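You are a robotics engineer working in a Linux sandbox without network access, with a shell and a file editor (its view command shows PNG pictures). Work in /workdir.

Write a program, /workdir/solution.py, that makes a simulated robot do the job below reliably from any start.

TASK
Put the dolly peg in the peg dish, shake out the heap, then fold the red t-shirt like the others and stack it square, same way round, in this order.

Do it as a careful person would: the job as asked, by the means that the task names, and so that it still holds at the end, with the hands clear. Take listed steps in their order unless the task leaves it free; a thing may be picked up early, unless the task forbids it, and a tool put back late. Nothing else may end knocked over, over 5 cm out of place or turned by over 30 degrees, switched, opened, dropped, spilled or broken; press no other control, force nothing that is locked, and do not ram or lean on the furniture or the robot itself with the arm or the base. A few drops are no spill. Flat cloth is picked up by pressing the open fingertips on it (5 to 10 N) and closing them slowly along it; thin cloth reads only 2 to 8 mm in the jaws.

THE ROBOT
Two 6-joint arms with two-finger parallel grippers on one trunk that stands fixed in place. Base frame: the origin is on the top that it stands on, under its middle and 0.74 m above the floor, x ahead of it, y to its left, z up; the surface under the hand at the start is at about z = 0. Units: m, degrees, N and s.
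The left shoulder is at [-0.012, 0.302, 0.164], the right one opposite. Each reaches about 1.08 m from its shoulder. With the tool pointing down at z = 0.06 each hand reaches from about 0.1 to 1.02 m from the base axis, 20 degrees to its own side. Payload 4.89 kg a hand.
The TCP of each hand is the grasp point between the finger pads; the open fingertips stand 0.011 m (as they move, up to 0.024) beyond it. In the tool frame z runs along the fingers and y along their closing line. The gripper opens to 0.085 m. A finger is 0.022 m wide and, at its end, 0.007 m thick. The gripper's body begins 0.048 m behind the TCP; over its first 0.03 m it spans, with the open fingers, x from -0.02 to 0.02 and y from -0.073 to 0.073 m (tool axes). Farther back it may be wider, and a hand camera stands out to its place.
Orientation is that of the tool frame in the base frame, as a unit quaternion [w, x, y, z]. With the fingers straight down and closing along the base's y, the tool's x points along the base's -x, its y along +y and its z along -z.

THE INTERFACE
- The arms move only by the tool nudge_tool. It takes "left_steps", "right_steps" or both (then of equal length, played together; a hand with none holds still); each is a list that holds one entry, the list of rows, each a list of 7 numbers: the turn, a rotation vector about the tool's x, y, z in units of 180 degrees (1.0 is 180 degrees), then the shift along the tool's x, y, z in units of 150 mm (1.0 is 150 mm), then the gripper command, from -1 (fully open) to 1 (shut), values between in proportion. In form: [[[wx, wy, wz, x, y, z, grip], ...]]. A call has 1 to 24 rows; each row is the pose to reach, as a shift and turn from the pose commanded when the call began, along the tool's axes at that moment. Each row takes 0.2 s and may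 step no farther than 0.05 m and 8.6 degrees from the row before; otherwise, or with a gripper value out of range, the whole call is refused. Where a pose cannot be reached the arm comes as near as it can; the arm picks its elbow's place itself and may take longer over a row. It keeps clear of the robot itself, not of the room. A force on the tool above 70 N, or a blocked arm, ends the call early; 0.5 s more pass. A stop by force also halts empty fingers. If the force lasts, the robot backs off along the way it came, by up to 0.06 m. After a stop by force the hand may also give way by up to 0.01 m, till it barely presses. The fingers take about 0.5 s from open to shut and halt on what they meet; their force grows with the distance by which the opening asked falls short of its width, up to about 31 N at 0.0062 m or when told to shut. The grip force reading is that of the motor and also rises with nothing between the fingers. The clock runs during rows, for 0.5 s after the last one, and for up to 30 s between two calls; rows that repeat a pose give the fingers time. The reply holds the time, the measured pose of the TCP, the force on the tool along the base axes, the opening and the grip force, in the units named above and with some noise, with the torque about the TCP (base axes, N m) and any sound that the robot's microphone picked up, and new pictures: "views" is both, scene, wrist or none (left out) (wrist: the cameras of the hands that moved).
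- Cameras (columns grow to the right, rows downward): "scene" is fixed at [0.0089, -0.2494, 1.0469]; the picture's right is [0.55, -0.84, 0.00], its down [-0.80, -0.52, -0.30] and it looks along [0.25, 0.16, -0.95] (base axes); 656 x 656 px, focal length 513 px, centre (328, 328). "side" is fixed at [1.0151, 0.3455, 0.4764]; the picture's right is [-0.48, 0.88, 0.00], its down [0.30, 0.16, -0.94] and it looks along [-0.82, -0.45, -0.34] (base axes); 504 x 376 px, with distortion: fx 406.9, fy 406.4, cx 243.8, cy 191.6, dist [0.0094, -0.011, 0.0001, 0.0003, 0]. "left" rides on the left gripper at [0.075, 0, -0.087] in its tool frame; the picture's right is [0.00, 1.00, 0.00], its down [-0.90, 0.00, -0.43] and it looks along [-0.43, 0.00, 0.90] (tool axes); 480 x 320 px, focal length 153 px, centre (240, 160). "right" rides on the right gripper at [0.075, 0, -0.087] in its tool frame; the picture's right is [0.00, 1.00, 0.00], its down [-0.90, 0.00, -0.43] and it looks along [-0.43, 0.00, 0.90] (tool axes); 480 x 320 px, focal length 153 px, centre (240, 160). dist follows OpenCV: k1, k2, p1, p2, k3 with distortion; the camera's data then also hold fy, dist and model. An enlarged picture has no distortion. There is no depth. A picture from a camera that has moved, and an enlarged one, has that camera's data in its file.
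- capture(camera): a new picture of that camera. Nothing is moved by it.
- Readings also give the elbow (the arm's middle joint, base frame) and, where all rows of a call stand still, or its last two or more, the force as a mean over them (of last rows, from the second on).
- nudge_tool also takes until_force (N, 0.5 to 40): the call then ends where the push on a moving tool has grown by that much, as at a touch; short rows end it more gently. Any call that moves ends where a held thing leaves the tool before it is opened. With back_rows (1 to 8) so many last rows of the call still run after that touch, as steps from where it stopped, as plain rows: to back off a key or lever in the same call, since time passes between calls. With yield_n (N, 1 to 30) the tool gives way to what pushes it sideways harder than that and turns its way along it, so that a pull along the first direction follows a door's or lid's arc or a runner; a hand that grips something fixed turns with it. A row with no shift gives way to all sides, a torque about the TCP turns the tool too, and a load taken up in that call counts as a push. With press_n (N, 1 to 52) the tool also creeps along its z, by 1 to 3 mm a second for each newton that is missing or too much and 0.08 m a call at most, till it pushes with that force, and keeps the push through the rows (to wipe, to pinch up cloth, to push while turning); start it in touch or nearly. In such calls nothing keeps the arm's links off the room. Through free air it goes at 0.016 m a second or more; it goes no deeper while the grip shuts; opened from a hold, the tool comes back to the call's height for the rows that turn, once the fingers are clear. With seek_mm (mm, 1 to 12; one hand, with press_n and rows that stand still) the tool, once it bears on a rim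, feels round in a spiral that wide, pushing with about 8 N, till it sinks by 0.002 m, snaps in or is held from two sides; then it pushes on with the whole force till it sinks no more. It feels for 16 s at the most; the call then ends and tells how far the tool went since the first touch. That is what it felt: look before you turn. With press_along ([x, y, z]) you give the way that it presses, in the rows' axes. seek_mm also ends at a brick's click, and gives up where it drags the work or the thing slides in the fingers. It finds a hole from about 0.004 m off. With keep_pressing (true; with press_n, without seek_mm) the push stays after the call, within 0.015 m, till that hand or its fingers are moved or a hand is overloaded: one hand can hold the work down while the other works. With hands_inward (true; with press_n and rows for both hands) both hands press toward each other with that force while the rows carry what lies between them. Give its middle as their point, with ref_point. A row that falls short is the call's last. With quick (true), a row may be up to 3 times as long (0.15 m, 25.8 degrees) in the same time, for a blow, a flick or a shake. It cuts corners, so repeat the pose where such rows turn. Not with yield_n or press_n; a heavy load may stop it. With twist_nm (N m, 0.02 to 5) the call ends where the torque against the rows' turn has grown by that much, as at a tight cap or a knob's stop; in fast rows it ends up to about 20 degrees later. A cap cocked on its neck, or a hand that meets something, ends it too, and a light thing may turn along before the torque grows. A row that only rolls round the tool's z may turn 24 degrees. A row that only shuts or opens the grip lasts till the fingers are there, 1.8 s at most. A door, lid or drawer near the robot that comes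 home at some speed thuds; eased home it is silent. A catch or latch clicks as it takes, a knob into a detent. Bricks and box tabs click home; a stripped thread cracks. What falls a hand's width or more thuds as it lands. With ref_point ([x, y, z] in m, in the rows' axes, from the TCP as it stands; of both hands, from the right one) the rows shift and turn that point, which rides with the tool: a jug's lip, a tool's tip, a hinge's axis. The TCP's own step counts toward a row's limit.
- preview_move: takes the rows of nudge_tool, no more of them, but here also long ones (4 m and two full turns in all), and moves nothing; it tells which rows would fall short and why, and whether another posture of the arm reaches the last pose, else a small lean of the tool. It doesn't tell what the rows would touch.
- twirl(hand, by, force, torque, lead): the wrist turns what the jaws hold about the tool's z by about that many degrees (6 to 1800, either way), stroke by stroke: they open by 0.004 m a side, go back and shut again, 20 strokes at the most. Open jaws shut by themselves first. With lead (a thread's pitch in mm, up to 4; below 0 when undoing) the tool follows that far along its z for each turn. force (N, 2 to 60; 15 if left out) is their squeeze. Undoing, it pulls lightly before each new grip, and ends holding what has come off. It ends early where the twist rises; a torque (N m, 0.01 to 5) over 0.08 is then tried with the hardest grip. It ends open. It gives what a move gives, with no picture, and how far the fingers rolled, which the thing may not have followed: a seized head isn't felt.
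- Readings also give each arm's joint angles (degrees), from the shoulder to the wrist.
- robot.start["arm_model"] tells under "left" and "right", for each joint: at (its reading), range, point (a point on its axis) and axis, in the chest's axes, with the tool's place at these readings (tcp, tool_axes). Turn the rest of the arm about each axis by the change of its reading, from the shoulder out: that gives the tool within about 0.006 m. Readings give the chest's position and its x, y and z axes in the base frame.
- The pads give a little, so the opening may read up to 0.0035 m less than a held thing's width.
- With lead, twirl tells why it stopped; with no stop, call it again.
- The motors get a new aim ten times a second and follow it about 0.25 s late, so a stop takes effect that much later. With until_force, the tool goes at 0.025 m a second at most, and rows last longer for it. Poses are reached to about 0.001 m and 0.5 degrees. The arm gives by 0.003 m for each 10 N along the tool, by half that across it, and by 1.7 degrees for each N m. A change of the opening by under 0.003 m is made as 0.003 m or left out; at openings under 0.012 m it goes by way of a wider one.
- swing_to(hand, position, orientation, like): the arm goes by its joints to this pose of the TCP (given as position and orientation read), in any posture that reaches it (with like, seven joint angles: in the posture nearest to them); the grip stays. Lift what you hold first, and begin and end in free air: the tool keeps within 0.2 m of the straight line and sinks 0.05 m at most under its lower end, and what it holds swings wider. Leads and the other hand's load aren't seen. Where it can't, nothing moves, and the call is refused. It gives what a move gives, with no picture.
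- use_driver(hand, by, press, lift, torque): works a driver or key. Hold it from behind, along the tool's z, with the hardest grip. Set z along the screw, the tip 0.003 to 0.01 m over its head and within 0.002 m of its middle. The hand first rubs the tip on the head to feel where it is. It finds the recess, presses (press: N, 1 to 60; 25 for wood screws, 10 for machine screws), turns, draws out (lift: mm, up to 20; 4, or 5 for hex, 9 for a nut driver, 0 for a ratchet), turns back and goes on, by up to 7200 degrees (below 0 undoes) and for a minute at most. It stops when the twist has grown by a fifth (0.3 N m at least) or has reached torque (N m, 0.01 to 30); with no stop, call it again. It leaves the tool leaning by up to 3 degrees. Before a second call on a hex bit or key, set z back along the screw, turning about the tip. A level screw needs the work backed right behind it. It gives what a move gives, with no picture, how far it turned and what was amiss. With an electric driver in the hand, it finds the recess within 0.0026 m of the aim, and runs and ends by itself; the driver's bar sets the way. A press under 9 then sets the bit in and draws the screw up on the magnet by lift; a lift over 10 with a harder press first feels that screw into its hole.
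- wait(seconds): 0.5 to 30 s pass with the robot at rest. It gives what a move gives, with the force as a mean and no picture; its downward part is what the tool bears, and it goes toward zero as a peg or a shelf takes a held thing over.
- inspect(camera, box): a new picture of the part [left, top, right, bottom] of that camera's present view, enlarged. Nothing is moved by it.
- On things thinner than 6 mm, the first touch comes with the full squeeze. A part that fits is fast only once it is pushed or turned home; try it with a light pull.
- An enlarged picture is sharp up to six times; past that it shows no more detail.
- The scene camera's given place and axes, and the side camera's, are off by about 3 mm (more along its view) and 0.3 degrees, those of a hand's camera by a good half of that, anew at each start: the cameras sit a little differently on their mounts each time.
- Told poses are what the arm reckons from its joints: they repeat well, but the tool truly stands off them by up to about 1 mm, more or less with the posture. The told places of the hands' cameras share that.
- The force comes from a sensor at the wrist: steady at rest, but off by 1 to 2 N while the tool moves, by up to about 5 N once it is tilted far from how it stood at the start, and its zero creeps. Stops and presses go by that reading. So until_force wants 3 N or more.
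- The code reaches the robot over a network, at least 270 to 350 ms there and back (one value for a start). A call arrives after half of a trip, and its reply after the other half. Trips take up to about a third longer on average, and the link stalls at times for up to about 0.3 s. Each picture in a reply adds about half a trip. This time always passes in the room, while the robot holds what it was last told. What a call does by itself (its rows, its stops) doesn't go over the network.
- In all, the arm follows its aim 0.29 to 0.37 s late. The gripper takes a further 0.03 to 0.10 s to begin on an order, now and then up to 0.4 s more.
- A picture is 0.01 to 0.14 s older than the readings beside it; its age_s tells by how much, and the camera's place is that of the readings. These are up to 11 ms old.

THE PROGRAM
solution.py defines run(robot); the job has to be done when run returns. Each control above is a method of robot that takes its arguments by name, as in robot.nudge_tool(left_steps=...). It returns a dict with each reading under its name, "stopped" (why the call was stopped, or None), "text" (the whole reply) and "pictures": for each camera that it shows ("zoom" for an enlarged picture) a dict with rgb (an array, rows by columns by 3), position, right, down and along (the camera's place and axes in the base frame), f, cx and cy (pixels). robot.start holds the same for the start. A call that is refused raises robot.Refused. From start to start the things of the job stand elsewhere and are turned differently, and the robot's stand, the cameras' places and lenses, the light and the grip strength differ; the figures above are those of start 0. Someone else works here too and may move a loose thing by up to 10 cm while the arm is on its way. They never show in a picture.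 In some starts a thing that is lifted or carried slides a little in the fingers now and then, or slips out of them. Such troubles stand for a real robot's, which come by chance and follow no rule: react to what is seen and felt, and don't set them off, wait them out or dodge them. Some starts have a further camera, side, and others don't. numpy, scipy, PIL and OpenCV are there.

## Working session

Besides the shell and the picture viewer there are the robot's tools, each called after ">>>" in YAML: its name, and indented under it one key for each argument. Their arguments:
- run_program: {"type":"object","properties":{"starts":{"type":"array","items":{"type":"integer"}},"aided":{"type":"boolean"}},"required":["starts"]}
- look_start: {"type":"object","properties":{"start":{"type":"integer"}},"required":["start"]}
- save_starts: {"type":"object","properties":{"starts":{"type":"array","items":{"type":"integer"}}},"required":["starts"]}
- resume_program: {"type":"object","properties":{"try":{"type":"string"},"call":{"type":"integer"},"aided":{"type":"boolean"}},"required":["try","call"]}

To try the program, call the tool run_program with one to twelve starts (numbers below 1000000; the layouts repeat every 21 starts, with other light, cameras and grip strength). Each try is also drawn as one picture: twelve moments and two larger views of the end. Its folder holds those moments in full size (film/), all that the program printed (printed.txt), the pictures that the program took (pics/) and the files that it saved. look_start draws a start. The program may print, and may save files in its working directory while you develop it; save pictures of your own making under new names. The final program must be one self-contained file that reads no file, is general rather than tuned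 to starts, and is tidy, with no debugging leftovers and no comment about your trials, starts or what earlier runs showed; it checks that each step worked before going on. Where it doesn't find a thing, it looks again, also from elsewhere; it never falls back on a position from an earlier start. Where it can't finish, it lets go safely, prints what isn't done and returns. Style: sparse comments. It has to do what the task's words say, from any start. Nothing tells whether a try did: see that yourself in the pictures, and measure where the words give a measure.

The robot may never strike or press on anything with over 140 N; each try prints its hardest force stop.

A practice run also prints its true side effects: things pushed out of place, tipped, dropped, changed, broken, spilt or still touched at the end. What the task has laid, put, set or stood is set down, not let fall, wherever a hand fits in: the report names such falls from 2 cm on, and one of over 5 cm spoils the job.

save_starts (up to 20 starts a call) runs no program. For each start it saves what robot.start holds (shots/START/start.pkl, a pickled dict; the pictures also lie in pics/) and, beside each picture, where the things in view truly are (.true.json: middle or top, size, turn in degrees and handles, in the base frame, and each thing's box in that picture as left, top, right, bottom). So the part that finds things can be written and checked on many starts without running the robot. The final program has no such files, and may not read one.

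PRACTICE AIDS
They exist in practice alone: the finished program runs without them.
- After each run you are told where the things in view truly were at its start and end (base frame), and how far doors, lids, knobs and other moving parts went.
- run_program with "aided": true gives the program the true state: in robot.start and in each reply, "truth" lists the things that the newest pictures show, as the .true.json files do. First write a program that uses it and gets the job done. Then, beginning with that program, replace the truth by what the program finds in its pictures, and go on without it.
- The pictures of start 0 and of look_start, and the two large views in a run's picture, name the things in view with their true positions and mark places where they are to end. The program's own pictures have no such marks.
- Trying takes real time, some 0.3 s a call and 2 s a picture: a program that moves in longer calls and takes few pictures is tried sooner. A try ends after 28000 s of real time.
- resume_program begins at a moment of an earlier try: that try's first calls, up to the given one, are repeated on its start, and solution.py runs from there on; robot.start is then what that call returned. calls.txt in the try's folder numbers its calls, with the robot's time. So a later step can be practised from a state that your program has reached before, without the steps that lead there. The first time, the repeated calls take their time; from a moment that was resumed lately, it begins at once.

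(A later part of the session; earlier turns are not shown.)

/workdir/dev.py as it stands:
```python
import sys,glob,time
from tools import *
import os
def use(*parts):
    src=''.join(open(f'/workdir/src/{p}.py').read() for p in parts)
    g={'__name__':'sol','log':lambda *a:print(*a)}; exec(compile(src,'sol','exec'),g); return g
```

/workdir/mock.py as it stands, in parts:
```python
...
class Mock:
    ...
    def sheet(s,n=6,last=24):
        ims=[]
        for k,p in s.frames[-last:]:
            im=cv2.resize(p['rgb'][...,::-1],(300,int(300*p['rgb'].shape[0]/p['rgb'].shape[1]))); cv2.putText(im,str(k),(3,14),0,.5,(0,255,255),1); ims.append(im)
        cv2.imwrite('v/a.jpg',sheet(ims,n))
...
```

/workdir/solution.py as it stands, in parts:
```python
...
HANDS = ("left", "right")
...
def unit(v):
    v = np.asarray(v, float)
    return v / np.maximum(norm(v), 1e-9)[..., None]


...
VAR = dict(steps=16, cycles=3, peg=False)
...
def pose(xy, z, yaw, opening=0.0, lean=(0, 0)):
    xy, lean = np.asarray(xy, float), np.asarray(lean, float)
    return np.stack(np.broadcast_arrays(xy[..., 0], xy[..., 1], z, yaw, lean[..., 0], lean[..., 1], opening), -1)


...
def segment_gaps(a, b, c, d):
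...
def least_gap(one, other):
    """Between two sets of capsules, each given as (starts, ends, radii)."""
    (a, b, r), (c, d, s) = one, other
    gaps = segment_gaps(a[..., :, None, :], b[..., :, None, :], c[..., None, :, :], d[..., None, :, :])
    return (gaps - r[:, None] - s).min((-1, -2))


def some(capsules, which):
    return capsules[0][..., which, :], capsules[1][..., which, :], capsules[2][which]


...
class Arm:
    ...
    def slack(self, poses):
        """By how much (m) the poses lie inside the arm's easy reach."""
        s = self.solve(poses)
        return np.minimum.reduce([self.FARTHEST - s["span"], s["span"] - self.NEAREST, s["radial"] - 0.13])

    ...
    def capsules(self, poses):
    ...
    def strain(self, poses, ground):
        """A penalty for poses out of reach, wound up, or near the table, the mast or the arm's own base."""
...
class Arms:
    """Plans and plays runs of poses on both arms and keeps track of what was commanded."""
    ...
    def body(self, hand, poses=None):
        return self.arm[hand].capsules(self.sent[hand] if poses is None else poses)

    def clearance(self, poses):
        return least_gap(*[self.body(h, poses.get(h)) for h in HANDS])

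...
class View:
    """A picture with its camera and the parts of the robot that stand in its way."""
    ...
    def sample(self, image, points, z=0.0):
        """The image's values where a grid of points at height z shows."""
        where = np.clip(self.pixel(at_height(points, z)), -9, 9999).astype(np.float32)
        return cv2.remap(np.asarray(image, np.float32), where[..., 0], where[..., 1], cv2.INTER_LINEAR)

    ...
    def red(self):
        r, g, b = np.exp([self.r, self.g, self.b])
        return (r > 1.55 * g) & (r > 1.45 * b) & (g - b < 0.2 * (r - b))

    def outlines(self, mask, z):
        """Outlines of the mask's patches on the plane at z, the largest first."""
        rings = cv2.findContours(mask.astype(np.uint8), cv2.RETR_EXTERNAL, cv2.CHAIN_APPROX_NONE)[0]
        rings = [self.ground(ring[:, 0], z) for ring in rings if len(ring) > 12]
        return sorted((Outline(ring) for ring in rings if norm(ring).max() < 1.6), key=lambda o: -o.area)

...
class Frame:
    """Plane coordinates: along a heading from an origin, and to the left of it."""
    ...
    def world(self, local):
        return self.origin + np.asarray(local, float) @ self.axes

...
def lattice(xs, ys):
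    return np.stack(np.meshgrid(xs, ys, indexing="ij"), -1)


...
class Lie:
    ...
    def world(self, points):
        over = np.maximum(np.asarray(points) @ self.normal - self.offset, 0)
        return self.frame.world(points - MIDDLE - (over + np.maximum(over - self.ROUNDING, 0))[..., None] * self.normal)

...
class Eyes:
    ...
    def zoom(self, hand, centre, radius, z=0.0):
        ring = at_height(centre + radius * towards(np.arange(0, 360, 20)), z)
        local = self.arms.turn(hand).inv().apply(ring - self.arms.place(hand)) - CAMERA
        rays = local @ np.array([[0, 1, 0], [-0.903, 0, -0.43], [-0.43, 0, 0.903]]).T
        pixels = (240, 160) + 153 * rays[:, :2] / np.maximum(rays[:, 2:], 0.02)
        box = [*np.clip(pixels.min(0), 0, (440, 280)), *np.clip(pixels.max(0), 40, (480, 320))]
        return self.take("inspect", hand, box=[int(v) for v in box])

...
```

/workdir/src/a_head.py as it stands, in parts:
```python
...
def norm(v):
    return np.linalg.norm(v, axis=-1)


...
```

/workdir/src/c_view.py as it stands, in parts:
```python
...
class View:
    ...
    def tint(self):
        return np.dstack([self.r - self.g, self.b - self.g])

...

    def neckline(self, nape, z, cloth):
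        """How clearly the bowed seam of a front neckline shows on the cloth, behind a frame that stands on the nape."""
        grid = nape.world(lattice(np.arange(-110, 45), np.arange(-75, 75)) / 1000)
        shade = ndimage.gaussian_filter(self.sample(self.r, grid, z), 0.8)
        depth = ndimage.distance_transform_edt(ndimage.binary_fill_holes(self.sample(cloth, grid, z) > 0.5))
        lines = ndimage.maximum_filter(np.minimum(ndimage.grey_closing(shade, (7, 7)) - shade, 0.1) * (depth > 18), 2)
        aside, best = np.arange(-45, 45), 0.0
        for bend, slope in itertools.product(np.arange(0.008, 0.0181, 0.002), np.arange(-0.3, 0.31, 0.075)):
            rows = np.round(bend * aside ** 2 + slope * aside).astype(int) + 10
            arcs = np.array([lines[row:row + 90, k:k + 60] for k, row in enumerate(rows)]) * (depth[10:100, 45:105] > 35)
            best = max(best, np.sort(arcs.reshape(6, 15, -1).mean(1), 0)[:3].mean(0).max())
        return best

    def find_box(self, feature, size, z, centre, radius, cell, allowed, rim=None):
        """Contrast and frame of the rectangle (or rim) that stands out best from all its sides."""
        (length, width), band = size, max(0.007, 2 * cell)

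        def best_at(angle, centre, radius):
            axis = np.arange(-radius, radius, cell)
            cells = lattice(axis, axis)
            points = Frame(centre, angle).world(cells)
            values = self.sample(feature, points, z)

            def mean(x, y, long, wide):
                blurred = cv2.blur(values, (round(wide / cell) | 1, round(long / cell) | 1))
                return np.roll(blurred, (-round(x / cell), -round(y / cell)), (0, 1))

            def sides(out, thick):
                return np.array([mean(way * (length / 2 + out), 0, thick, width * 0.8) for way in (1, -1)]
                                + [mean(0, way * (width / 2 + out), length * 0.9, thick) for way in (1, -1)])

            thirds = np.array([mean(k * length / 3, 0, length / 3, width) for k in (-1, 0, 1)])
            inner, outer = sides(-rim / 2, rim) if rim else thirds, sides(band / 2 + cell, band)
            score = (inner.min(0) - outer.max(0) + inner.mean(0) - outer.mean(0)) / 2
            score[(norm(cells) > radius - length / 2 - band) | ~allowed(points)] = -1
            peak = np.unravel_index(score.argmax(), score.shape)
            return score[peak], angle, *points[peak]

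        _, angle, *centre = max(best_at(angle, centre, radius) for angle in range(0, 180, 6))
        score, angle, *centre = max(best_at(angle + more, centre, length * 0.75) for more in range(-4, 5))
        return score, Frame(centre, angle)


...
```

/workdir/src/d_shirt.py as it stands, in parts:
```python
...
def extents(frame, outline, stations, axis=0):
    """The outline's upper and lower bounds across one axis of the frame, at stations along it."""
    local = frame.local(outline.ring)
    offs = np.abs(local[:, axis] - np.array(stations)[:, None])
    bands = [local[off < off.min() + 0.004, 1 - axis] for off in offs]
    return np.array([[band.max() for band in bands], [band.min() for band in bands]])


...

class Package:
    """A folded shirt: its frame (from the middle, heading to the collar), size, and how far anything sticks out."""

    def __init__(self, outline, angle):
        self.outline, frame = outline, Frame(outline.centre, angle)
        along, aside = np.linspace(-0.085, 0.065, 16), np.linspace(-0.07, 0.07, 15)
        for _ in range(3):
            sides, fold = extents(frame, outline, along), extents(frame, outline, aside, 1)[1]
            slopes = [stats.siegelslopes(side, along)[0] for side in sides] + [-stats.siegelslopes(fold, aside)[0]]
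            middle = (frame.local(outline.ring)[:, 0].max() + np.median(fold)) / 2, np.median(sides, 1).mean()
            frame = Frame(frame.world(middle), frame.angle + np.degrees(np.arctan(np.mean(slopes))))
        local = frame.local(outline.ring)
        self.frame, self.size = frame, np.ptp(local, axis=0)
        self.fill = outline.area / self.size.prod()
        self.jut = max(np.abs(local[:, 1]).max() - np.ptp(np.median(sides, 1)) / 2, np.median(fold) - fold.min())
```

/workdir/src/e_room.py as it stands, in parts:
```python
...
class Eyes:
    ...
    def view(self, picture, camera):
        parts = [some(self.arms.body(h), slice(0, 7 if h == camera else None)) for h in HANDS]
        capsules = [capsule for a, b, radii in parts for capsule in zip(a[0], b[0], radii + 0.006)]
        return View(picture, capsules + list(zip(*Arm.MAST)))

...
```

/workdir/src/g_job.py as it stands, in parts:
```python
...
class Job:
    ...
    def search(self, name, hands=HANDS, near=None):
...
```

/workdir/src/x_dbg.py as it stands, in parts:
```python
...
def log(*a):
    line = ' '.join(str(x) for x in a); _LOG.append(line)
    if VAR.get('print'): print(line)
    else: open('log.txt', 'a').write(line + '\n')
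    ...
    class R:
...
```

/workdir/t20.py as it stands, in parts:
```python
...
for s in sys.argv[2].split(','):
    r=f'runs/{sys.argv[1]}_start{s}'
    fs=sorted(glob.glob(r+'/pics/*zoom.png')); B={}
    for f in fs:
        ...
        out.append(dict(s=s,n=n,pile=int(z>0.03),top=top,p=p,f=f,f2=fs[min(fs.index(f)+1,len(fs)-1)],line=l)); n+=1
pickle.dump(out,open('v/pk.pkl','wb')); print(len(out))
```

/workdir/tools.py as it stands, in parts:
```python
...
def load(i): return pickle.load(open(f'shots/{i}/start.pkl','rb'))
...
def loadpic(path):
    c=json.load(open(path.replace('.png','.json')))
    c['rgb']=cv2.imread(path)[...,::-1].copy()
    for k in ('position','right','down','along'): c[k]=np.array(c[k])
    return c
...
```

```bash
cd /workdir && cat > t22.py <<'EOF'
import json,glob,numpy as np,re,os
for s in range(21):
    T={}
    for f in glob.glob(f'shots/{s}/pics/*.true.json'):
        d=json.load(open(f)); d=d if isinstance(d,list) else d.get('things',d)
        for x in d: T[x['name']]=x
    try: y,b,l=T['folded yellow t-shirt'],T['folded blue t-shirt'],T['linen board']
    except KeyError: print(s,list(T)); continue
    a=np.radians(y['yaw']+90); A=np.array([[np.cos(a),np.sin(a)],[-np.sin(a),np.cos(a)]])
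    loc=lambda p:(A@(np.array(p[:2])-y['centre'][:2])).round(3)
    ms=[]
    for f in glob.glob('runs/01[5-9]_start*/log.txt'):
        if int(re.search(r'start(\d+)',f).group(1))%21==s:
            for ln in open(f):
                if ln.startswith('   pile'):
                    p=[float(v) for v in re.search(r'\[(.*?)\]',ln).group(1).split()]; an=float(re.search(r'\] (-?\d+)',ln).group(1))
                    ms.append((loc(p).tolist(),(an-y['yaw'])%180-90)); break
    print(s,y['yaw'],'blue',loc(b['centre']),b['yaw']-y['yaw'],'board',loc(l['centre']),l['yaw']-y['yaw'],ms)
EOF
python3 t22.py
```

```text
0 ['dolly peg', 'peg dish', 'red t-shirt', 'peg board']
1 91.0 blue [-0.001 -0.008] -2.0 board [-0.001 -0.005] -1.0 [([-0.001, 0.003], 1.0), ([0.0, 0.001], 1.0), ([0.0, 0.001], 1.0)]
2 45.0 blue [-0.002 -0.009] -3.0 board [-0.002 -0.005] -1.0 [([-0.001, -0.0], 1.0), ([-0.004, 0.001], 0.0), ([-0.001, -0.0], 1.0)]
3 90.0 blue [-0.001 -0.01 ] -3.0 board [-0.001 -0.005] -2.0 [([-0.001, -0.0], 0.0), ([0.0, 0.0], -1.0)]
4 ['dolly peg', 'peg dish', 'red t-shirt']
5 43.0 blue [-0.001 -0.01 ] -2.0 board [-0.001 -0.004] -1.0 [([-0.003, 0.001], 1.0), ([-0.004, 0.001], 1.0), ([0.001, 0.001], 1.0)]
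6 95.0 blue [ 0.001 -0.006] -3.0 board [-0.001 -0.005] -2.0 [([-0.001, 0.001], 0.0), ([-0.001, 0.001], 0.0)]
7 86.0 blue [-0.001 -0.012] -3.0 board [-0.002 -0.005] -2.0 [([-0.001, 0.001], 0.0)]
8 89.0 blue [-0.001 -0.01 ] -3.0 board [-0.001 -0.005] -1.0 [([-0.001, -0.001], 1.0), ([-0.001, -0.001], 1.0)]
9 ['dolly peg', 'peg dish', 'red t-shirt', 'folded yellow t-shirt', 'folded blue t-shirt']
10 ['dolly peg', 'peg dish', 'red t-shirt']
11 90.0 blue [-0.001 -0.009] -3.0 board [-0.001 -0.005] -1.0 []
12 46.0 blue [-0.    -0.008] -3.0 board [-0.001 -0.005] -1.0 [([-0.001, 0.004], 0.0), ([-0.001, 0.003], 0.0)]
13 86.0 blue [-0.001 -0.012] -2.0 board [-0.002 -0.005] -1.0 [([-0.001, -0.0], 1.0)]
14 52.0 blue [ 0.002 -0.004] -3.0 board [-0.001 -0.005] -2.0 [([-0.005, -0.0], 0.0), ([-0.001, 0.003], 0.0)]
15 43.0 blue [-0.001 -0.01 ] -3.0 board [-0.001 -0.004] -2.0 [([0.001, 0.004], 1.0), ([-0.0, 0.003], 0.0)]
16 100.0 blue [ 0.002 -0.002] -3.0 board [-0.002 -0.005] -1.0 []
17 ['dolly peg', 'peg dish', 'red t-shirt']
18 101.0 blue [ 0.002 -0.001] -2.0 board [-0.001 -0.005] -1.0 []
19 89.0 blue [-0.001 -0.011] -3.0 board [-0.001 -0.005] -2.0 []
20 48.0 blue [ 0.001 -0.007] -2.0 board [-0.002 -0.006] -1.0 [([-0.001, 0.004], 1.0), ([-0.002, -0.001], 1.0), ([-0.001, 0.004], 1.0)]
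```

```bash
cd /workdir && cat > t23.py <<'EOF'
# strips: t23.py run starts
from dev import *
import solution as S, re
S.VAR['print']=1
ims=[]
for s in sys.argv[2].split(','):
    r=f'runs/{sys.argv[1]}_start{s}'
    fs=sorted(glob.glob(r+'/pics/*zoom.png')); B={}
    for f in fs:
        v=S.View(loadpic(f))
        if v.position[0]>0.9: continue
        os_=v.outlines(v.red(),0.005)
        if os_ and os_[0].area>0.05: B[f]=np.hstack(os_[0].box())
    L=open(r+'/log.txt').read().split('\n'); var=''
    for i,l in enumerate(L):
        if l.startswith('VARIANT'): var=' '.join(re.findall(r': ([\d.]+)',l)[:3])
        if not l.startswith('strip'): continue
        j=i-1
        while not L[j].startswith('see'): j-=1
        box=np.array([float(x) for x in re.search(r'\[(.*?)\]',L[j]).group(1).split()])
        f=min(B,key=lambda k:np.abs(B[k]-box)[[0,1,3,4]].sum()+1e-3*abs(B[k][2]-box[2]))
        v=S.View(loadpic(f))
        g=S.Frame(box[:2],box[2]).world(S.lattice(np.arange(0.24,-0.24,-0.0012),np.arange(0.115,-0.115,-0.0012)))
        im=np.uint8(np.clip(v.sample(v.rgb[...,::-1],g,0.008)*1.4,0,255))
        cv2.putText(im,s+':'+os.path.basename(f)[:3]+' '+var,(3,14),0,.45,(255,255,255),1)
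        if len(sys.argv)<4 or var.startswith(sys.argv[3]): ims.append(im)
cv2.imwrite('v/a.jpg',sheet(ims,8),[1,88]); print(len(ims))
EOF
python3 t23.py 019 22,23,25,26,28,30,31,34,35,36 0
```

```text
16
```

View /workdir/v/a.jpg

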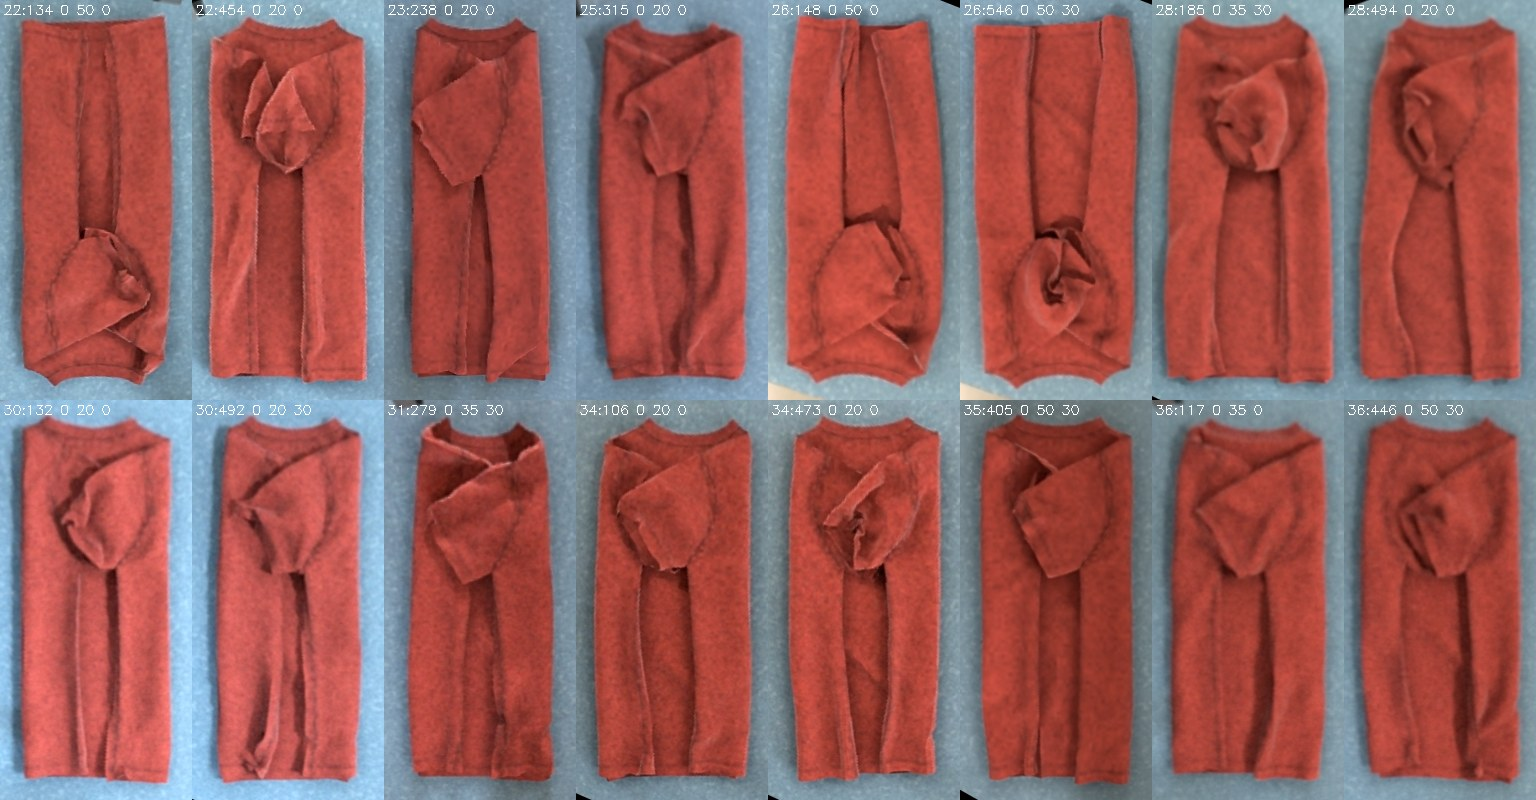

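```bash
cd /workdir && cat > t24.py <<'EOF'
import glob,re
rows=[]
for f in sorted(glob.glob('runs/01[89]_start*/log.txt')):
    L=[l.rstrip() for l in open(f) if 'score' not in l]
    for i,l in enumerate(L):
        if re.match(r'(ends|hem|shoulder) \[|facing',l):
            c=min(int(x) for x in (re.findall(r'\((\d+),',l) if l.startswith('facing') else re.findall(r'\d+',l)))
            blk=[]; k=i+1
            while k<len(L) and not L[k].startswith('see'): blk.append(L[k]); k+=1
            cs=[min(float(x) for x in re.findall(r'[\d.]+',b)) for b in blk if 'costs' in b]
            rows.append((c,l.split()[0],f[5:16],cs[:1],'trail' if any(b.startswith('trail') for b in blk) else '','DROP' if any('DROPPED' in b for b in blk) else '', [b[:120] for b in blk if 'STOP' in b or 'UNT' in b],L[k+1][:24] if k+1<len(L) else ''))
print(len(rows))
for r in sorted(rows):
    if r[0]>75 or r[5] or r[6] or r[3] and r[3][0]>90: print(*r)
EOF
python3 t24.py
```

```text
253
0 shoulder 019_start25 [8.0]  DROP ["   STOP stopped in row 4 (right hand): the held thing left the tool; the commanded pose is now the measured one [] {'lef"]    fit 0.21 flat 1.00 fa
1 ends 019_start21 [8.0]  DROP []    fit 1.33 flat 3.62 fa
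1 ends 019_start21 [11.0]  DROP []    fit 1.59 flat 4.19 fa
1 ends 019_start25 [8.0]  DROP []    fit 1.59 flat 4.02 fa
1 shoulder 019_start35 [7.0]  DROP ["   STOP stopped in row 4 (right hand): the held thing left the tool; the commanded pose is now the measured one [] {'lef"]    fit 0.14 flat 0.86 fa
12 hem 018_start2/ [14.0]   ['   STOP stopped in row 5 (left hand): the arm was blocked (arm near the other arm); the commanded pose is now the measur']    fit 0.09 flat 0.18 fa
28 ends 019_start41 [7.0]  DROP []    fit 1.78 flat 4.55 fa
28 shoulder 018_start0/ [5.0]   ["   STOP None ['left hand out of reach, approached as far as the arm can: row 7 (row 7: the arm would meet the other arm;"]    fit 0.09 flat 0.15 fa
29 ends 019_start41 [7.0]  DROP []    fit 2.13 flat 5.30 fa
34 ends 018_start5/ [4.0]   ["   STOP None ['left hand out of reach, approached as far as the arm can: row 1 (row 1: the arm would meet the other arm;"]    fit 0.05 flat 0.31 fa
38 ends 019_start26 [8.0]   ["   STOP None ['right hand out of reach, approached as far as the arm can: row 16 (row 16: the arm would meet the other a", "   STOP None ['right hand out of reach, approached as far as the arm can: row 1 (row 1: the arm would meet the other arm"]    fit 0.09 flat 0.74 fa
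38 ends 019_start26 [10.0]   ["   STOP None ['right hand out of reach, approached as far as the arm can: row 1 (row 1: the arm would meet the other arm"]    fit 0.04 flat 0.51 fa
40 facing 019_start30 [10.0]  DROP ["   STOP stopped in row 4 (right hand): the held thing left the tool; the commanded pose is now the measured one [] {'lef"]    fit 0.14 flat 0.21 fa
44 shoulder 019_start28 [10.0]  DROP []    fit 1.86 flat 4.74 fa
46 facing 018_start0/ [5.0]   ['   STOP stopped in row 5 (left hand): the arm was blocked (arm near the other arm); the commanded pose is now the measur']    flat 0.09 fault 0.007
53 facing 018_start2/ [51.0]  DROP []    flat 0.06 fault 0.015
57 facing 018_start2/ [54.0]  DROP []    flat 0.05 fault 0.013
61 facing 019_start23 [52.0]  DROP []    fit 0.04 flat 0.08 fa
63 facing 018_start2/ [56.0]  DROP []    flat 0.04 fault 0.012
63 facing 019_start23 [53.0]  DROP []    fit 0.05 flat 0.08 fa
83 facing 019_start34 [45.0]  DROP ["   STOP stopped in row 21 (right hand): the held thing left the tool; the commanded pose is now the measured one [] {'le"]    fit 2.41 flat 5.86 fa
85 facing 018_start0/ [47.0]   []    flat 0.09 fault 0.007
89 facing 018_start8/ [6.0]   []    flat 0.07 fault 0.010
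90 facing 018_start8/ [10.0]   []    flat 0.03 fault 0.004
91 facing 018_start8/ [11.0]   []    flat 0.06 fault 0.010
102 facing 019_start28 [42.0]   []    fit 0.07 flat 0.20 fa
105 facing 019_start28 [21.0]   []    fit 0.07 flat 0.17 fa
110 facing 019_start22 [8.0]   []    fit 0.06 flat 0.25 fa
121 shoulder 018_start20 [18.0]   []    fit 0.07 flat 0.13 fa
127 facing 018_start20 [14.0]   []    flat 0.08 fault 0.017
127 facing 018_start8/ [25.0]   []    fit 0.09 flat 0.11 fa
133 facing 018_start20 [18.0]   []    flat 0.09 fault 0.011
156 facing 018_start5/ [9.0]   []    flat 0.03 fault 0.003
158 facing 018_start5/ [9.0]   []    flat 0.07 fault 0.004
159 facing 018_start5/ [10.0]   []    flat 0.05 fault 0.008
160 facing 018_start8/ [14.0]   []    fit 0.12 flat 0.16 fa
166 facing 018_start20 [27.0]   []    flat 0.12 fault 0.015
182 facing 019_start26 [9.0]   []    fit 0.03 flat 0.03 fa
187 facing 019_start26 [19.0]   []    fit 0.02 flat 0.02 fa
198 facing 019_start26 [50.0]   []    fit 0.03 flat 0.04 fa
200 shoulder 019_start26 [29.0]   []    fit 0.05 flat 0.08 fa
211 facing 019_start26 [51.0]   []    fit 0.04 flat 0.04 fa
216 facing 019_start26 [70.0]   []    fit 0.02 flat 0.03 fa
218 hem 019_start41 [92.0]  DROP []    fit 0.08 flat 0.70 fa
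273 facing 019_start26 [11.0]   []    fit 0.06 flat 0.07 fa
273 facing 019_start26 [16.0]   []    fit 0.07 flat 0.13 fa
285 hem 019_start41 [202.0]  DROP ['   STOP stopped in row 3 (right hand): the arm was blocked (forearm on something outside); the commanded pose is now the']    fit 0.09 flat 0.74 fa
286 facing 019_start26 [19.0]   []    fit 0.05 flat 0.09 fa
```

```bash
cd /workdir && cat m.py mock.py dev.py | head -220
```

```text
from mock import *
import solution, traceback
solution.VAR['print']=len(sys.argv)<3 or sys.argv[2]=='v'
solution.VAR['mock']=1; solution.VAR['cycles']=int(os.environ.get('CYC',1))
if not solution.VAR['print']: solution.log=lambda *a:solution._LOG.append(' '.join(map(str,a)))
for i in map(int,sys.argv[1].split(',')):
    solution._LOG.clear()
    m=Mock(i,layout(i),verbose=solution.VAR['print']); t=time.time()
    try: solution.run(m)
    except Exception: traceback.print_exc()
    L=solution._LOG
    print('==',i,'cpu %.0f sim %.0f'%(time.time()-t,m.t),' '.join(l.split()[0] for l in L if not l.startswith((' ','see'))),[l for l in L if l.startswith("hande")],m.warn[:2],sorted(set(w[1][:9] for w in m.warn)),len(m.warn),flush=True)
    open('v/mock%d.txt'%i,'w').write('\n'.join(L))
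m.sheet(6,36)
from dev import *
from scipy.spatial.transform import Rotation as R
from scipy.spatial import Delaunay
import scipy.sparse as sp
from scipy.sparse.csgraph import shortest_path
G=use('a_head','b_arms','c_view','d_shirt'); norm,unit,towards,across,at_height,Frame,View=[G[k] for k in 'norm unit towards across at_height Frame View'.split()]
class Refused(Exception): pass
class Cloth:
    def __init__(s,rng):
        P=G['PATTERN']; o=G['Outline'](P); B=[]
        for a,b in zip(P,np.roll(P,-1,0)):
            n=max(1,int(round(norm(b-a)/.022))); B+=[a+(b-a)*k/n for k in range(n)]
        I=[(x,y+.011*(i%2)) for i,x in enumerate(np.arange(0,.44,.019)) for y in np.arange(-.242,.24,.022)]
        U=np.array(B+[p for p in I if o.depth(p)>.011]); T=Delaunay(U).simplices
        T=T[[o.depth(U[t].mean(0))>.001 for t in T]]
        E=np.unique(np.sort(np.vstack([T[:,[0,1]],T[:,[1,2]],T[:,[0,2]]]),1),axis=0)
        s.U,s.T,s.E=U,T,E; s.L=norm(U[E[:,0]]-U[E[:,1]]); n=len(U)
        s.D=sp.csr_matrix((np.r_[np.ones(len(E)),-np.ones(len(E))],(np.r_[np.arange(len(E)),np.arange(len(E))],E.T.ravel())),(len(E),n))
        s.Dt=(sp.diags(1.5/np.asarray(abs(s.D).sum(0)).ravel())@s.D.T).tocsr()
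        d=norm(U[:,None]-U); s.geo=shortest_path(np.where(d<.06,d,0))
        s.X=at_height(U,0); s.V=0*s.X; s.rng=rng; s.held={}; s.still=0
    def step(s,grips,floor,n=8,dt=.025):
        if not s.held and s.still>3: return
        s.still=0 if s.held else s.still+1
        for k in range(n):
            X0=s.X; X=X0+(s.V*.7+[0,0,-4*dt])*dt+s.rng.normal(0,1e-4,X0.shape)*[.2,.2,1]
            fl=floor(X0[:,:2]); pins=[]
            for h,(ids,off) in s.held.items():
                a,b=grips[h]; pins.append((ids,a+(b-a)*(k+1)/n+off))
            for it in range(14):
                d=s.D@X; l=np.sqrt((d*d).sum(1))+1e-9
                X=X-s.Dt@(d*(1-s.L/l)[:,None])*.9
                if it%5==0:
                    for ids,p in pins:
                        r=X-p[0]; l=norm(r)+1e-9; X=p[0]+r*np.minimum(1,s.geo[ids[0]]*1.01/l)[:,None]
                for ids,p in pins: X[ids]=p
                pen=np.maximum(fl-X[:,2],0); X[:,2]+=pen
                m=X[:,:2]-X0[:,:2]; X[:,:2]-=m*np.minimum(1,.8*pen/(norm(m)+1e-9))[:,None]
            s.V=(X-X0)/dt; s.X=X
class Mock:
    Refused=Refused
    def __init__(s,i,lay,flat=None,seed=0,verbose=True):
        st=load(i); s.rng=np.random.default_rng(seed+i); s.lay=lay; s.t=0; s.n=0; s.warn=[]; s.verbose=verbose; s.cloth_t=0
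        s.p={h:np.array(st[h+'_position'],float) for h in ('left','right')}
        s.R={h:R.from_quat(np.roll(st[h+'_orientation'],-1)) for h in s.p}; s.o={h:.085 for h in s.p}
        s.scene=st['pictures']['scene']; s.c=Cloth(s.rng); s.pegheld=None; s.frames=[]; s.st=st
        s.start=st; s.A=G['Arms'](s); c=s.c
        if flat: c.X=at_height(Frame(flat[:2],flat[2]).world((c.U-G['MIDDLE'])*(1,flat[3])),0)
        else:
            c.X=at_height(Frame(lay['heap'],s.rng.uniform(0,360)).world(c.U-G['MIDDLE']),0); k=s.rng.integers(len(c.U)); c.held={'left':([k],np.zeros((1,3)))}
            way=np.vstack([np.linspace(c.X[k],[*lay['heap'],.55],14),np.linspace([*lay['heap'],.55],[*lay['heap'],.02],24)+s.rng.normal(0,.015,(24,3))])
            for a,b in zip(way,way[1:]): c.step({'left':(a,b)},lambda p:0*p[:,0])
            c.held={}; c.X=at_height(lay['heap']+(c.U-G['MIDDLE'])*.38@Frame((0,0),s.rng.uniform(0,360)).axes,0); c.V*=0; c.still=10
        s.start={**st,**s.reply(),'pictures':{k:s.render(k) for k in ('scene','left','right')}}
    def w(s,t):
        s.warn.append((s.n,t))
        if s.verbose: print('   MOCK',s.n,t)
    def floor(s,p):
        l=np.abs(Frame(s.lay['pile'][:2],s.lay['pile'][2]).local(p)); return .05*((l[:,0]<.115)&(l[:,1]<.095))
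    def reply(s,stopped=None,text=''):
        s.n+=1; r=dict(time_s=round(s.t,1),stopped=stopped,text=text,pictures={})
        for h in s.p:
            o=s.o[h] if s.o[h]>.016 else .016 if s.pegheld and s.pegheld[0]==h else max(s.o[h],.003*(h in s.c.held))
            r.update({h+'_position':s.p[h].round(4).tolist(),h+'_orientation':np.roll(s.R[h].as_quat(),1).tolist(),h+'_opening':o,h+'_wrist_force':[0,0,0],h+'_grasp_force':0})
        return r
    def poses(s):
        s.A.now.update(s.reply()); s.n-=1
        for h in s.p: s.A.sent[h][6]=s.o[h]; s.A.reread(h)
        return s.A.sent
    def nudge_tool(s,left_steps=None,right_steps=None,quick=False,press_n=None,until_force=None,views=None,**kw):
        rows={h:np.array(v[0]) for h,v in (('left',left_steps),('right',right_steps)) if v}
        n=len(next(iter(rows.values()))); assert 1<=n<=24 and all(len(r)==n for r in rows.values())
        goal={h:(s.p[h]+s.R[h].apply(r[:,3:6]*.15),s.R[h]*R.from_rotvec(r[:,:3]*np.pi),(1-r[:,6])/2*.085) for h,r in rows.items()}
        for h,r in rows.items():
            k=3 if quick else 1; q=R.from_rotvec(np.vstack([[0,0,0],r[:,:3]])*np.pi)
            if norm(np.diff(np.vstack([[0,0,0],r[:,3:6]]),axis=0)).max()*.15>.05*k or np.degrees((q[:-1].inv()*q[1:]).magnitude()).max()>8.6*k or abs(r[:,6]).max()>1: raise Refused('row')
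        stopped=None; c=s.c; sink=dict.fromkeys(rows,0)
        for k in range(n):
            tip=lambda h:s.p[h]+s.R[h].apply([0,0,.02]); old={h:tip(h) for h in s.p}
            for h,(P,Q,O) in goal.items():
                s.R[h]=Q[k]; s.p[h]=P[k].copy(); was=s.o[h]; s.o[h]=O[k]
                ground=s.floor(P[k][None,:2])[0]; low=P[k][2]+Q[k].apply([0,0,0.023])[2]-abs(Q[k].apply([0,1,0])[2])*O[k]/2-ground
                if press_n and low<.08: s.p[h]+=Q[k].apply([0,0,1])*(low-.002)/-Q[k].apply([0,0,1])[2]
                elif low<-.002 and not until_force: s.w('%s tips %.3f under'%(h,low))
                elif low<.002 and until_force and P[k][2]<old[h][2]+.02: s.p[h][2]-=low; stopped='the force on the tool changed by as much as was asked'
                if O[k]<.012<=was:
                    l=s.R[h].inv().apply(c.X-tip(h)); ids=np.nonzero((abs(l[:,0])<.014)&(abs(l[:,1])<.0175)&(l[:,2]<.012))[0]
                    if len(ids): ids=ids[np.argsort(norm(l[ids]))]; c.held[h]=(ids,(c.X[ids]-tip(h))*.3); old[h]=tip(h); s.X0=c.X.copy(); s.top=0; s.p0=tip(h)
                    elif norm(tip(h)[:2]-s.lay['peg'][:2])<.03 and s.p[h][2]<.04: s.pegheld=(h,s.lay['peg'][2]-s.poses()[h][3])
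                if O[k]>.012 and h in c.held: s.ideal({g:tip(g) for g in c.held}); c.held={}
                if O[k]>.018 and s.pegheld and s.pegheld[0]==h: s.pegheld=None
            if s.pegheld: h=s.pegheld[0]; s.lay['peg']=[*tip(h)[:2],s.poses()[h][3]+s.pegheld[1]]
            c.step({h:(old[h],tip(h)) for h in s.p},s.floor); s.t+=.2; s.cloth_t+=.2*(c.still<4)
            s.top=max(getattr(s,'top',0),*[s.p[g][2] for g in c.held],0)
            ps=s.poses(); gap=s.A.clearance({})[0]
            if gap<0: s.w('gap %.3f'%gap)
            for h in rows:
                if s.A.arm[h].slack(ps[h])[0]<-.02: s.w(h+' reach %s'%ps[h].round(2).tolist())
                if abs(ps[h][3]-s.A.arm[h].solve(ps[h])['swing'][0])>170: s.w(h+' twist')
            if len(c.held)==2:
                over=norm(tip('left')-tip('right'))-c.geo[np.ix_(c.held['left'][0],c.held['right'][0])].min()
                if until_force and over>0: stopped='the force on the tool changed by as much as was asked'
                if over>.05: s.w('overstretched %.3f'%over)
            if stopped: break
        if not c.held and c.still==9:
            off=[p for p in c.X if G['Outline'](s.lay['table']).depth(p[:2])<-.04] ; c.still=10
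            if off: s.w('over edge %d'%len(off))
        s.t+=.8
        return s.reply(stopped)
    def ideal(s,tips):
        c=s.c; T=[t[:2] for t in tips.values()]; ids=[c.held[g][0][0] for g in tips]
        if len(T)==1 and s.top<.2:
            n=unit(T[0]-s.p0[:2]); m=(T[0]+s.p0[:2])/2; X=s.X0[:,:2]; d=np.minimum((X-m)@n,0); X=X-2*d[:,None]*n
        elif s.top<.24:
            n=unit(T[-1]-s.p0[:2]); m=(T[-1]+s.p0[:2])/2; X=s.X0[:,:2]; d=np.minimum((X-m)@n,0); X=X-2*d[:,None]*n
        elif len(T)==1:
            a=unit(c.X[:,:2].mean(0)-T[0]); r=c.U-c.U[ids[0]]; far=unit(r[norm(r).argmax()]); X=T[0]+norm(r)[:,None]*a*.98+(r@across(far))[:,None]*across(a)*.4
        else:
            if s.floor(np.array(T)).any():
                F=Frame(s.lay['pile'][:2],s.lay['pile'][2]); u=c.U.copy(); u[:,1]=np.clip(u[:,1],-.094,.094)*np.sign((c.U[ids[0],1]-c.U[ids[1],1])*(F.local(T[0])-F.local(T[1]))[1]); u[:,0]=abs(u[:,0]-.21)-.112
                c.X=at_height(F.world(u),.05+.02*(c.U[:,0]>.21)); c.V*=0; c.still=9; return
            e=unit(T[0]-T[1]); m=(T[0]+T[1])/2; n=across(e); n*=np.sign((c.X[:,:2].mean(0)-m)@n); A,B=c.U[ids]; r=c.U-(A+B)/2; ee=unit(A-B); d=r@across(ee); d*=np.sign(d.mean())
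            if d.min()<-.075: d=abs(d)
            X=m+(r@ee)[:,None]*e+d[:,None]*n
        c.X=at_height(X,s.floor(X)); c.V*=0; c.still=9
    def wait(s,seconds): s.t+=seconds; return s.reply()
    def cam(s,name):
        if name in('scene','side'): return {k:s.scene[k] for k in s.scene if k!='rgb'},(656,656)
        q=s.R[name]
        return dict(position=s.p[name]+q.apply([.075,0,-.087]),right=q.apply([0,1,0]),down=q.apply(unit([-.9,0,-.43])),along=q.apply(unit([-.43,0,.9])),f=153,cx=240,cy=160),(480,320)
    def render(s,name,box=None):
        c,(W,H)=s.cam(name)
        if box is not None:
            assert all(isinstance(b,int) for b in box) and 0<=box[0]<box[2]<=W and 0<=box[1]<box[3]<=H,box
            k=min(W/(box[2]-box[0]),H/(box[3]-box[1])); c.update(f=c['f']*k,cx=W/2+(c['cx']-(box[0]+box[2])/2)*k,cy=H/2+(c['cy']-(box[1]+box[3])/2)*k)
        im=np.full((H,W,3),(150,135,120),np.uint8); c['rgb']=im; v=View(c); L=s.lay
        def px(P): return np.int32(np.clip(v.pixel(P),-2e4,2e4)*16)
        def poly(P,col,z=None):
            P=P if z is None else at_height(P,z); d=(P-v.position)@v.axes[2]
            if d.max()<.03: return
            if d.min()<.03:
                Q=[]
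                for a,b,u,w in zip(P,np.roll(P,-1,0),d-.03,np.roll(d,-1)-.03):
                    if u>0: Q.append(a)
                    if u*w<0: Q.append(a+(b-a)*u/(u-w))
                P=np.array(Q)
            cv2.fillPoly(im,[px(P)],col,shift=4)
        rect=lambda q,a,b:Frame(q[:2],q[2]).world(np.array([[1,1],[1,-1],[-1,-1],[-1,1]])*(a/2,b/2))
        poly(L['table'],(95,125,150),0); poly(rect(L['pile'],.246,.216),(150,100,60),.008); poly(rect(L['pile'],.229,.189),(20,50,80),.028); poly(rect(L['pile'],.229,.189),(160,130,35),.045)
        arc=lambda a,b:np.c_[-a*np.cos(np.linspace(-1.4,1.4,16)),b*np.sin(np.linspace(-1.4,1.4,16))]
        poly(Frame(L['pile'][:2],L['pile'][2]).world(np.vstack([arc(.066,.06),arc(.062,.056)[::-1]])+[.111,0]),(130,105,28),.048)
        if 'board' in L: poly(rect(L['board'],.251,.072),(75,100,80),.008)
        poly(rect(L['dish'],.125,.066),(200,200,195),.03); poly(rect(L['dish'],.115,.056),(160,160,155),.03); poly(rect(L['peg'],.097,.016),(190,165,120),.016+(s.p[s.pegheld[0]][2]-.016 if s.pegheld else 0))
        X=s.c.X
        for t in s.c.T: poly(X[t],(150,55,48))
        k=np.argmin(norm(s.c.U[s.c.T].mean(1)-[.37,0])); t=s.c.T[k]; a,b=s.c.U[t[1:]]-s.c.U[t[0]]
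        if np.cross(X[t[1]]-X[t[0]],X[t[2]]-X[t[0]])@(v.position-X[t[0]])*(a[0]*b[1]-a[1]*b[0])>0:
            from scipy.interpolate import LinearNDInterpolator as LI
            poly(np.nan_to_num(LI(s.c.U,X)(np.vstack([arc(.066,.06)[1:-1],arc(.062,.056)[-2:0:-1]])+[.424,0])),(120,43,38))
        ps=s.poses()
        for h in s.p:
            A,B,_=s.A.arm[h].capsules(ps[h])
            for j,(a,b,r) in enumerate(zip(A[0],B[0],G['Arm'].RADII)):
                if h==name and j>6: continue
                for p in np.linspace(a,b,14):
                    d=(p-v.position)@v.axes[2]
                    if d>.08: cv2.circle(im,tuple(int(t) for t in px(p)),int(16*v.f*r*.9/d),(110,150,180) if j<4 else (50,50,50),-1,shift=4)
        if name in s.p: poly(s.p[name]+s.R[name].apply([[0,.02+s.o[name]/2,.015],[0,-.02-s.o[name]/2,.015],[.02,-.08,-.07],[.02,.08,-.07]]),(15,15,15))
        c['rgb']=np.clip(im+s.rng.normal(0,2,im.shape),0,255).astype(np.uint8); s.t+=.4
        return c
    def capture(s,camera): return {**s.reply(),'pictures':{camera:s.render(camera)}}
    def inspect(s,camera,box):
        p=s.render(camera,box); s.frames.append((s.n,p)); return {**s.reply(),'pictures':{'zoom':p}}
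    def sheet(s,n=6,last=24):
        ims=[]
        for k,p in s.frames[-last:]:
            im=cv2.resize(p['rgb'][...,::-1],(300,int(300*p['rgb'].shape[0]/p['rgb'].shape[1]))); cv2.putText(im,str(k),(3,14),0,.5,(0,255,255),1); ims.append(im)
        cv2.imwrite('v/a.jpg',sheet(ims,n))
def layout(i):
    L=json.load(open('lay2.json'))[str(i%21)]; L['table']=np.array(L['table']); L['pile'][2]+=90; L.pop('board',None); return L
import sys,glob,time
from tools import *
import os
def use(*parts):
    src=''.join(open(f'/workdir/src/{p}.py').read() for p in parts)
    g={'__name__':'sol','log':lambda *a:print(*a)}; exec(compile(src,'sol','exec'),g); return g
```

```bash
cd /workdir && cp -r src old/src_019 && cat > t25.py <<'EOF'
from dev import *
import solution as S
from solution import *
S.VAR['print']=1
st=load(1)
class Rb: start=st
A=Arms(Rb())
for L,Rr,yaw in [((0.197,0.18),(0.3,0.062),41),((0.233,0.143),(0.325,0.032),41),((0.415,0.058),(0.53,0.01),66),((0.34,0.124),(0.419,0.041),44),((0.568,0.379),(0.444,0.423),-111),((0.285,0.181),(0.38,0.086),44)]:
    L,Rr=np.array(L),np.array(Rr); u=unit(L-Rr)
    P={'left':pose(L,0,yaw,0.055,-10*u),'right':pose(Rr,0,yaw,0.055,10*u)}
    print(L,Rr,'gap',A.clearance(P).round(3))
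    for h in HANDS:
        arm=A.arm[h]; b=arm.capsules(P[h])
        print('  ',h,'slack',arm.slack(P[h]).round(3),'mast',least_gap(some(b,slice(2,None)),arm.MAST).round(3),'own',least_gap(some(b,slice(7,None)),some(b,slice(0,3))).round(3),'strain',arm.strain(P[h],A.ground).round())
    l,r=(A.body(h,P[h]) for h in HANDS)
    g=segment_gaps(l[0][0][:,None],l[1][0][:,None],r[0][0][None],r[1][0][None])-l[2][:,None]-r[2]
    print('  ',np.unravel_index(g.argmin(),g.shape))
EOF
python3 t25.py
```

```text
[0.197 0.18 ] [0.3   0.062] gap [0.057]
   left slack [-0.088] mast [0.134] own [0.098] strain [344.]
   right slack [0.207] mast [0.13] own [0.332] strain [0.]
   (np.int64(8), np.int64(8))
[0.233 0.143] [0.325 0.032] gap [0.045]
   left slack [-0.04] mast [0.131] own [0.156] strain [154.]
   right slack [0.194] mast [0.14] own [0.327] strain [0.]
   (np.int64(8), np.int64(8))
[0.415 0.058] [0.53 0.01] gap [0.025]
   left slack [0.146] mast [0.16] own [0.288] strain [0.]
   right slack [0.229] mast [0.199] own [0.374] strain [0.]
   (np.int64(8), np.int64(8))
[0.34  0.124] [0.419 0.041] gap [0.015]
   left slack [0.041] mast [0.175] own [0.222] strain [0.]
   right slack [0.264] mast [0.154] own [0.355] strain [0.]
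   (np.int64(8), np.int64(8))
[0.568 0.379] [0.444 0.423] gap [-0.019]
   left slack [0.244] mast [0.22] own [0.358] strain [0.]
   right slack [-0.034] mast [0.076] own [0.399] strain [243.]
   (np.int64(6), np.int64(4))
[0.285 0.181] [0.38  0.086] gap [0.035]
   left slack [-0.039] mast [0.189] own [0.157] strain [148.]
   right slack [0.275] mast [0.133] own [0.356] strain [0.]
   (np.int64(8), np.int64(8))
```

```bash
cd /workdir && python3 - <<'EOF'
import re
p='src/c_view.py'; s=open(p).read()
old=s[s.index('    def neckline('):s.index('    def find_box(')]
new='''    def like(self, colour):
        return cv2.morphologyEx(np.uint8(norm(self.tint() - colour) < 0.24), cv2.MORPH_OPEN, np.ones((5, 5)))

    def shading(self, frame, alongs, asides, z, cloth):
        """On a grid of millimetres in a frame: the brightness, and how deep inside the cloth each point lies."""
        grid = frame.world(lattice(alongs, asides) / 1000)
        return self.sample(self.r, grid, z), ndimage.distance_transform_edt(ndimage.binary_fill_holes(self.sample(cloth, grid, z) > 0.5))

    def neckline(self, nape, z, cloth):
        """How clearly, and how far to the side, the bowed seam of a front neckline shows behind a frame on the nape."""
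        shade, depth = self.shading(nape, np.arange(-110, 45), np.arange(-75, 75), z, cloth)
        shade = ndimage.gaussian_filter(shade, 0.8)
        lines = ndimage.maximum_filter(np.minimum(ndimage.grey_closing(shade, (7, 7)) - shade, 0.1) * (depth > 18), 2)
        aside, found = np.arange(-45, 45), []
        for bend, slope in itertools.product(np.arange(0.008, 0.0181, 0.002), np.arange(-0.3, 0.31, 0.075)):
            rows = np.round(bend * aside ** 2 + slope * aside).astype(int) + 10
            arcs = np.array([lines[row:row + 90, k:k + 60] for k, row in enumerate(rows)]) * (depth[10:100, 45:105] > 35)
            scores = np.sort(arcs.reshape(6, 15, *arcs.shape[1:]).mean(1), 0)[:3].mean(0).max(0)
            found.append((scores.max(), (scores.argmax() - 30 - slope / (2 * bend)) / 1000))
        return max(found)

'''
s=s.replace(old,new); open(p,'w').write(s)

p='src/d_shirt.py'; s=open(p).read()
old=s[s.index('class Package:'):]
new='''class Package:
    """A folded shirt as a picture shows it; its frame stands on its middle and heads to the collar."""

    def __init__(self, view, outline, angle, z):
        self.outline, frame = outline, Frame(outline.centre, angle)
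        along, aside = np.linspace(-0.085, 0.065, 16), np.linspace(-0.07, 0.07, 15)
        for _ in range(3):
            sides, fold = extents(frame, outline, along), extents(frame, outline, aside, 1)[1]
            slopes = [stats.siegelslopes(side, along)[0] for side in sides] + [-stats.siegelslopes(fold, aside)[0]]
            middle = (frame.local(outline.ring)[:, 0].max() + np.median(fold)) / 2, np.median(sides, 1).mean()
            frame = Frame(frame.world(middle), frame.angle + np.degrees(np.arctan(np.mean(slopes))))
        local = frame.local(outline.ring)
        self.frame, self.size = frame, np.ptp(local, axis=0)
        self.fill = outline.area / self.size.prod()
        self.jut = max(np.abs(local[:, 1]).max() - np.ptp(np.median(sides, 1)) / 2, np.median(fold) - fold.min())
        self.collar, self.collar_aside = view.neckline(Frame(frame.world((self.size[0] / 2 - 0.014, 0)), frame.angle), z, view.red())
        alongs, asides = np.arange(-130, 80), np.arange(-130, 130)
        shade, depth = view.shading(frame, alongs, asides, z, view.red())
        body = (depth > 16) & ((alongs[:, None] < 35) | (np.abs(asides) > 68))
        self.creases = np.percentile(ndimage.gaussian_gradient_magnitude(shade, 2.5)[body], 97) if body.any() else 1.0

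'''
s=s.replace(old,new); open(p,'w').write(s)
EOF
cat > t21.py <<'EOF'
from dev import *
import pickle
from scipy import ndimage
G=use('a_head','b_arms','c_view','d_shirt'); globals().update({k:G[k] for k in ('View','Frame','Package','lattice')})
D=pickle.load(open('v/pk.pkl','rb')); R=[]
for d in D:
    if d['pile']!=int(sys.argv[1]): continue
    v=View(loadpic(d['f'])); z=0.068 if d['pile'] else 0.018
    P=Package(v,v.outlines(v.red(),z)[0],d['p'][2],z+0.007)
    g=P.frame.world(lattice(np.arange(0.15,-0.15,-0.001),np.arange(0.13,-0.13,-0.001)))
    im=np.uint8(np.clip(v.sample(v.rgb[...,::-1],g,z+0.007)*1.3,0,255))
    cv2.putText(im,'%s.%d %.3f  %d x %d'%(d['s'],d['n']//2,d['top'],*(P.size*1000)),(3,14),0,.5,(255,255,255),1)
    cv2.putText(im,'c%.0f n%.0f %+.0f j%.0f f%.0f'%(P.creases*1000,P.collar*1000,P.collar_aside*1000,P.jut*1000,P.fill*100),(3,294),0,.6,(0,255,255),2)
    cv2.circle(im,(int(130-P.collar_aside*1000),110),2,(0,255,0),-1)
    R.append((P.creases,d['top'],im))
R.sort(key=lambda r:r[0])
cv2.imwrite('v/a.jpg',sheet([r[2] for r in R],6),[1,88])
EOF
python3 t21.py 1
```

```text
(no output)
```

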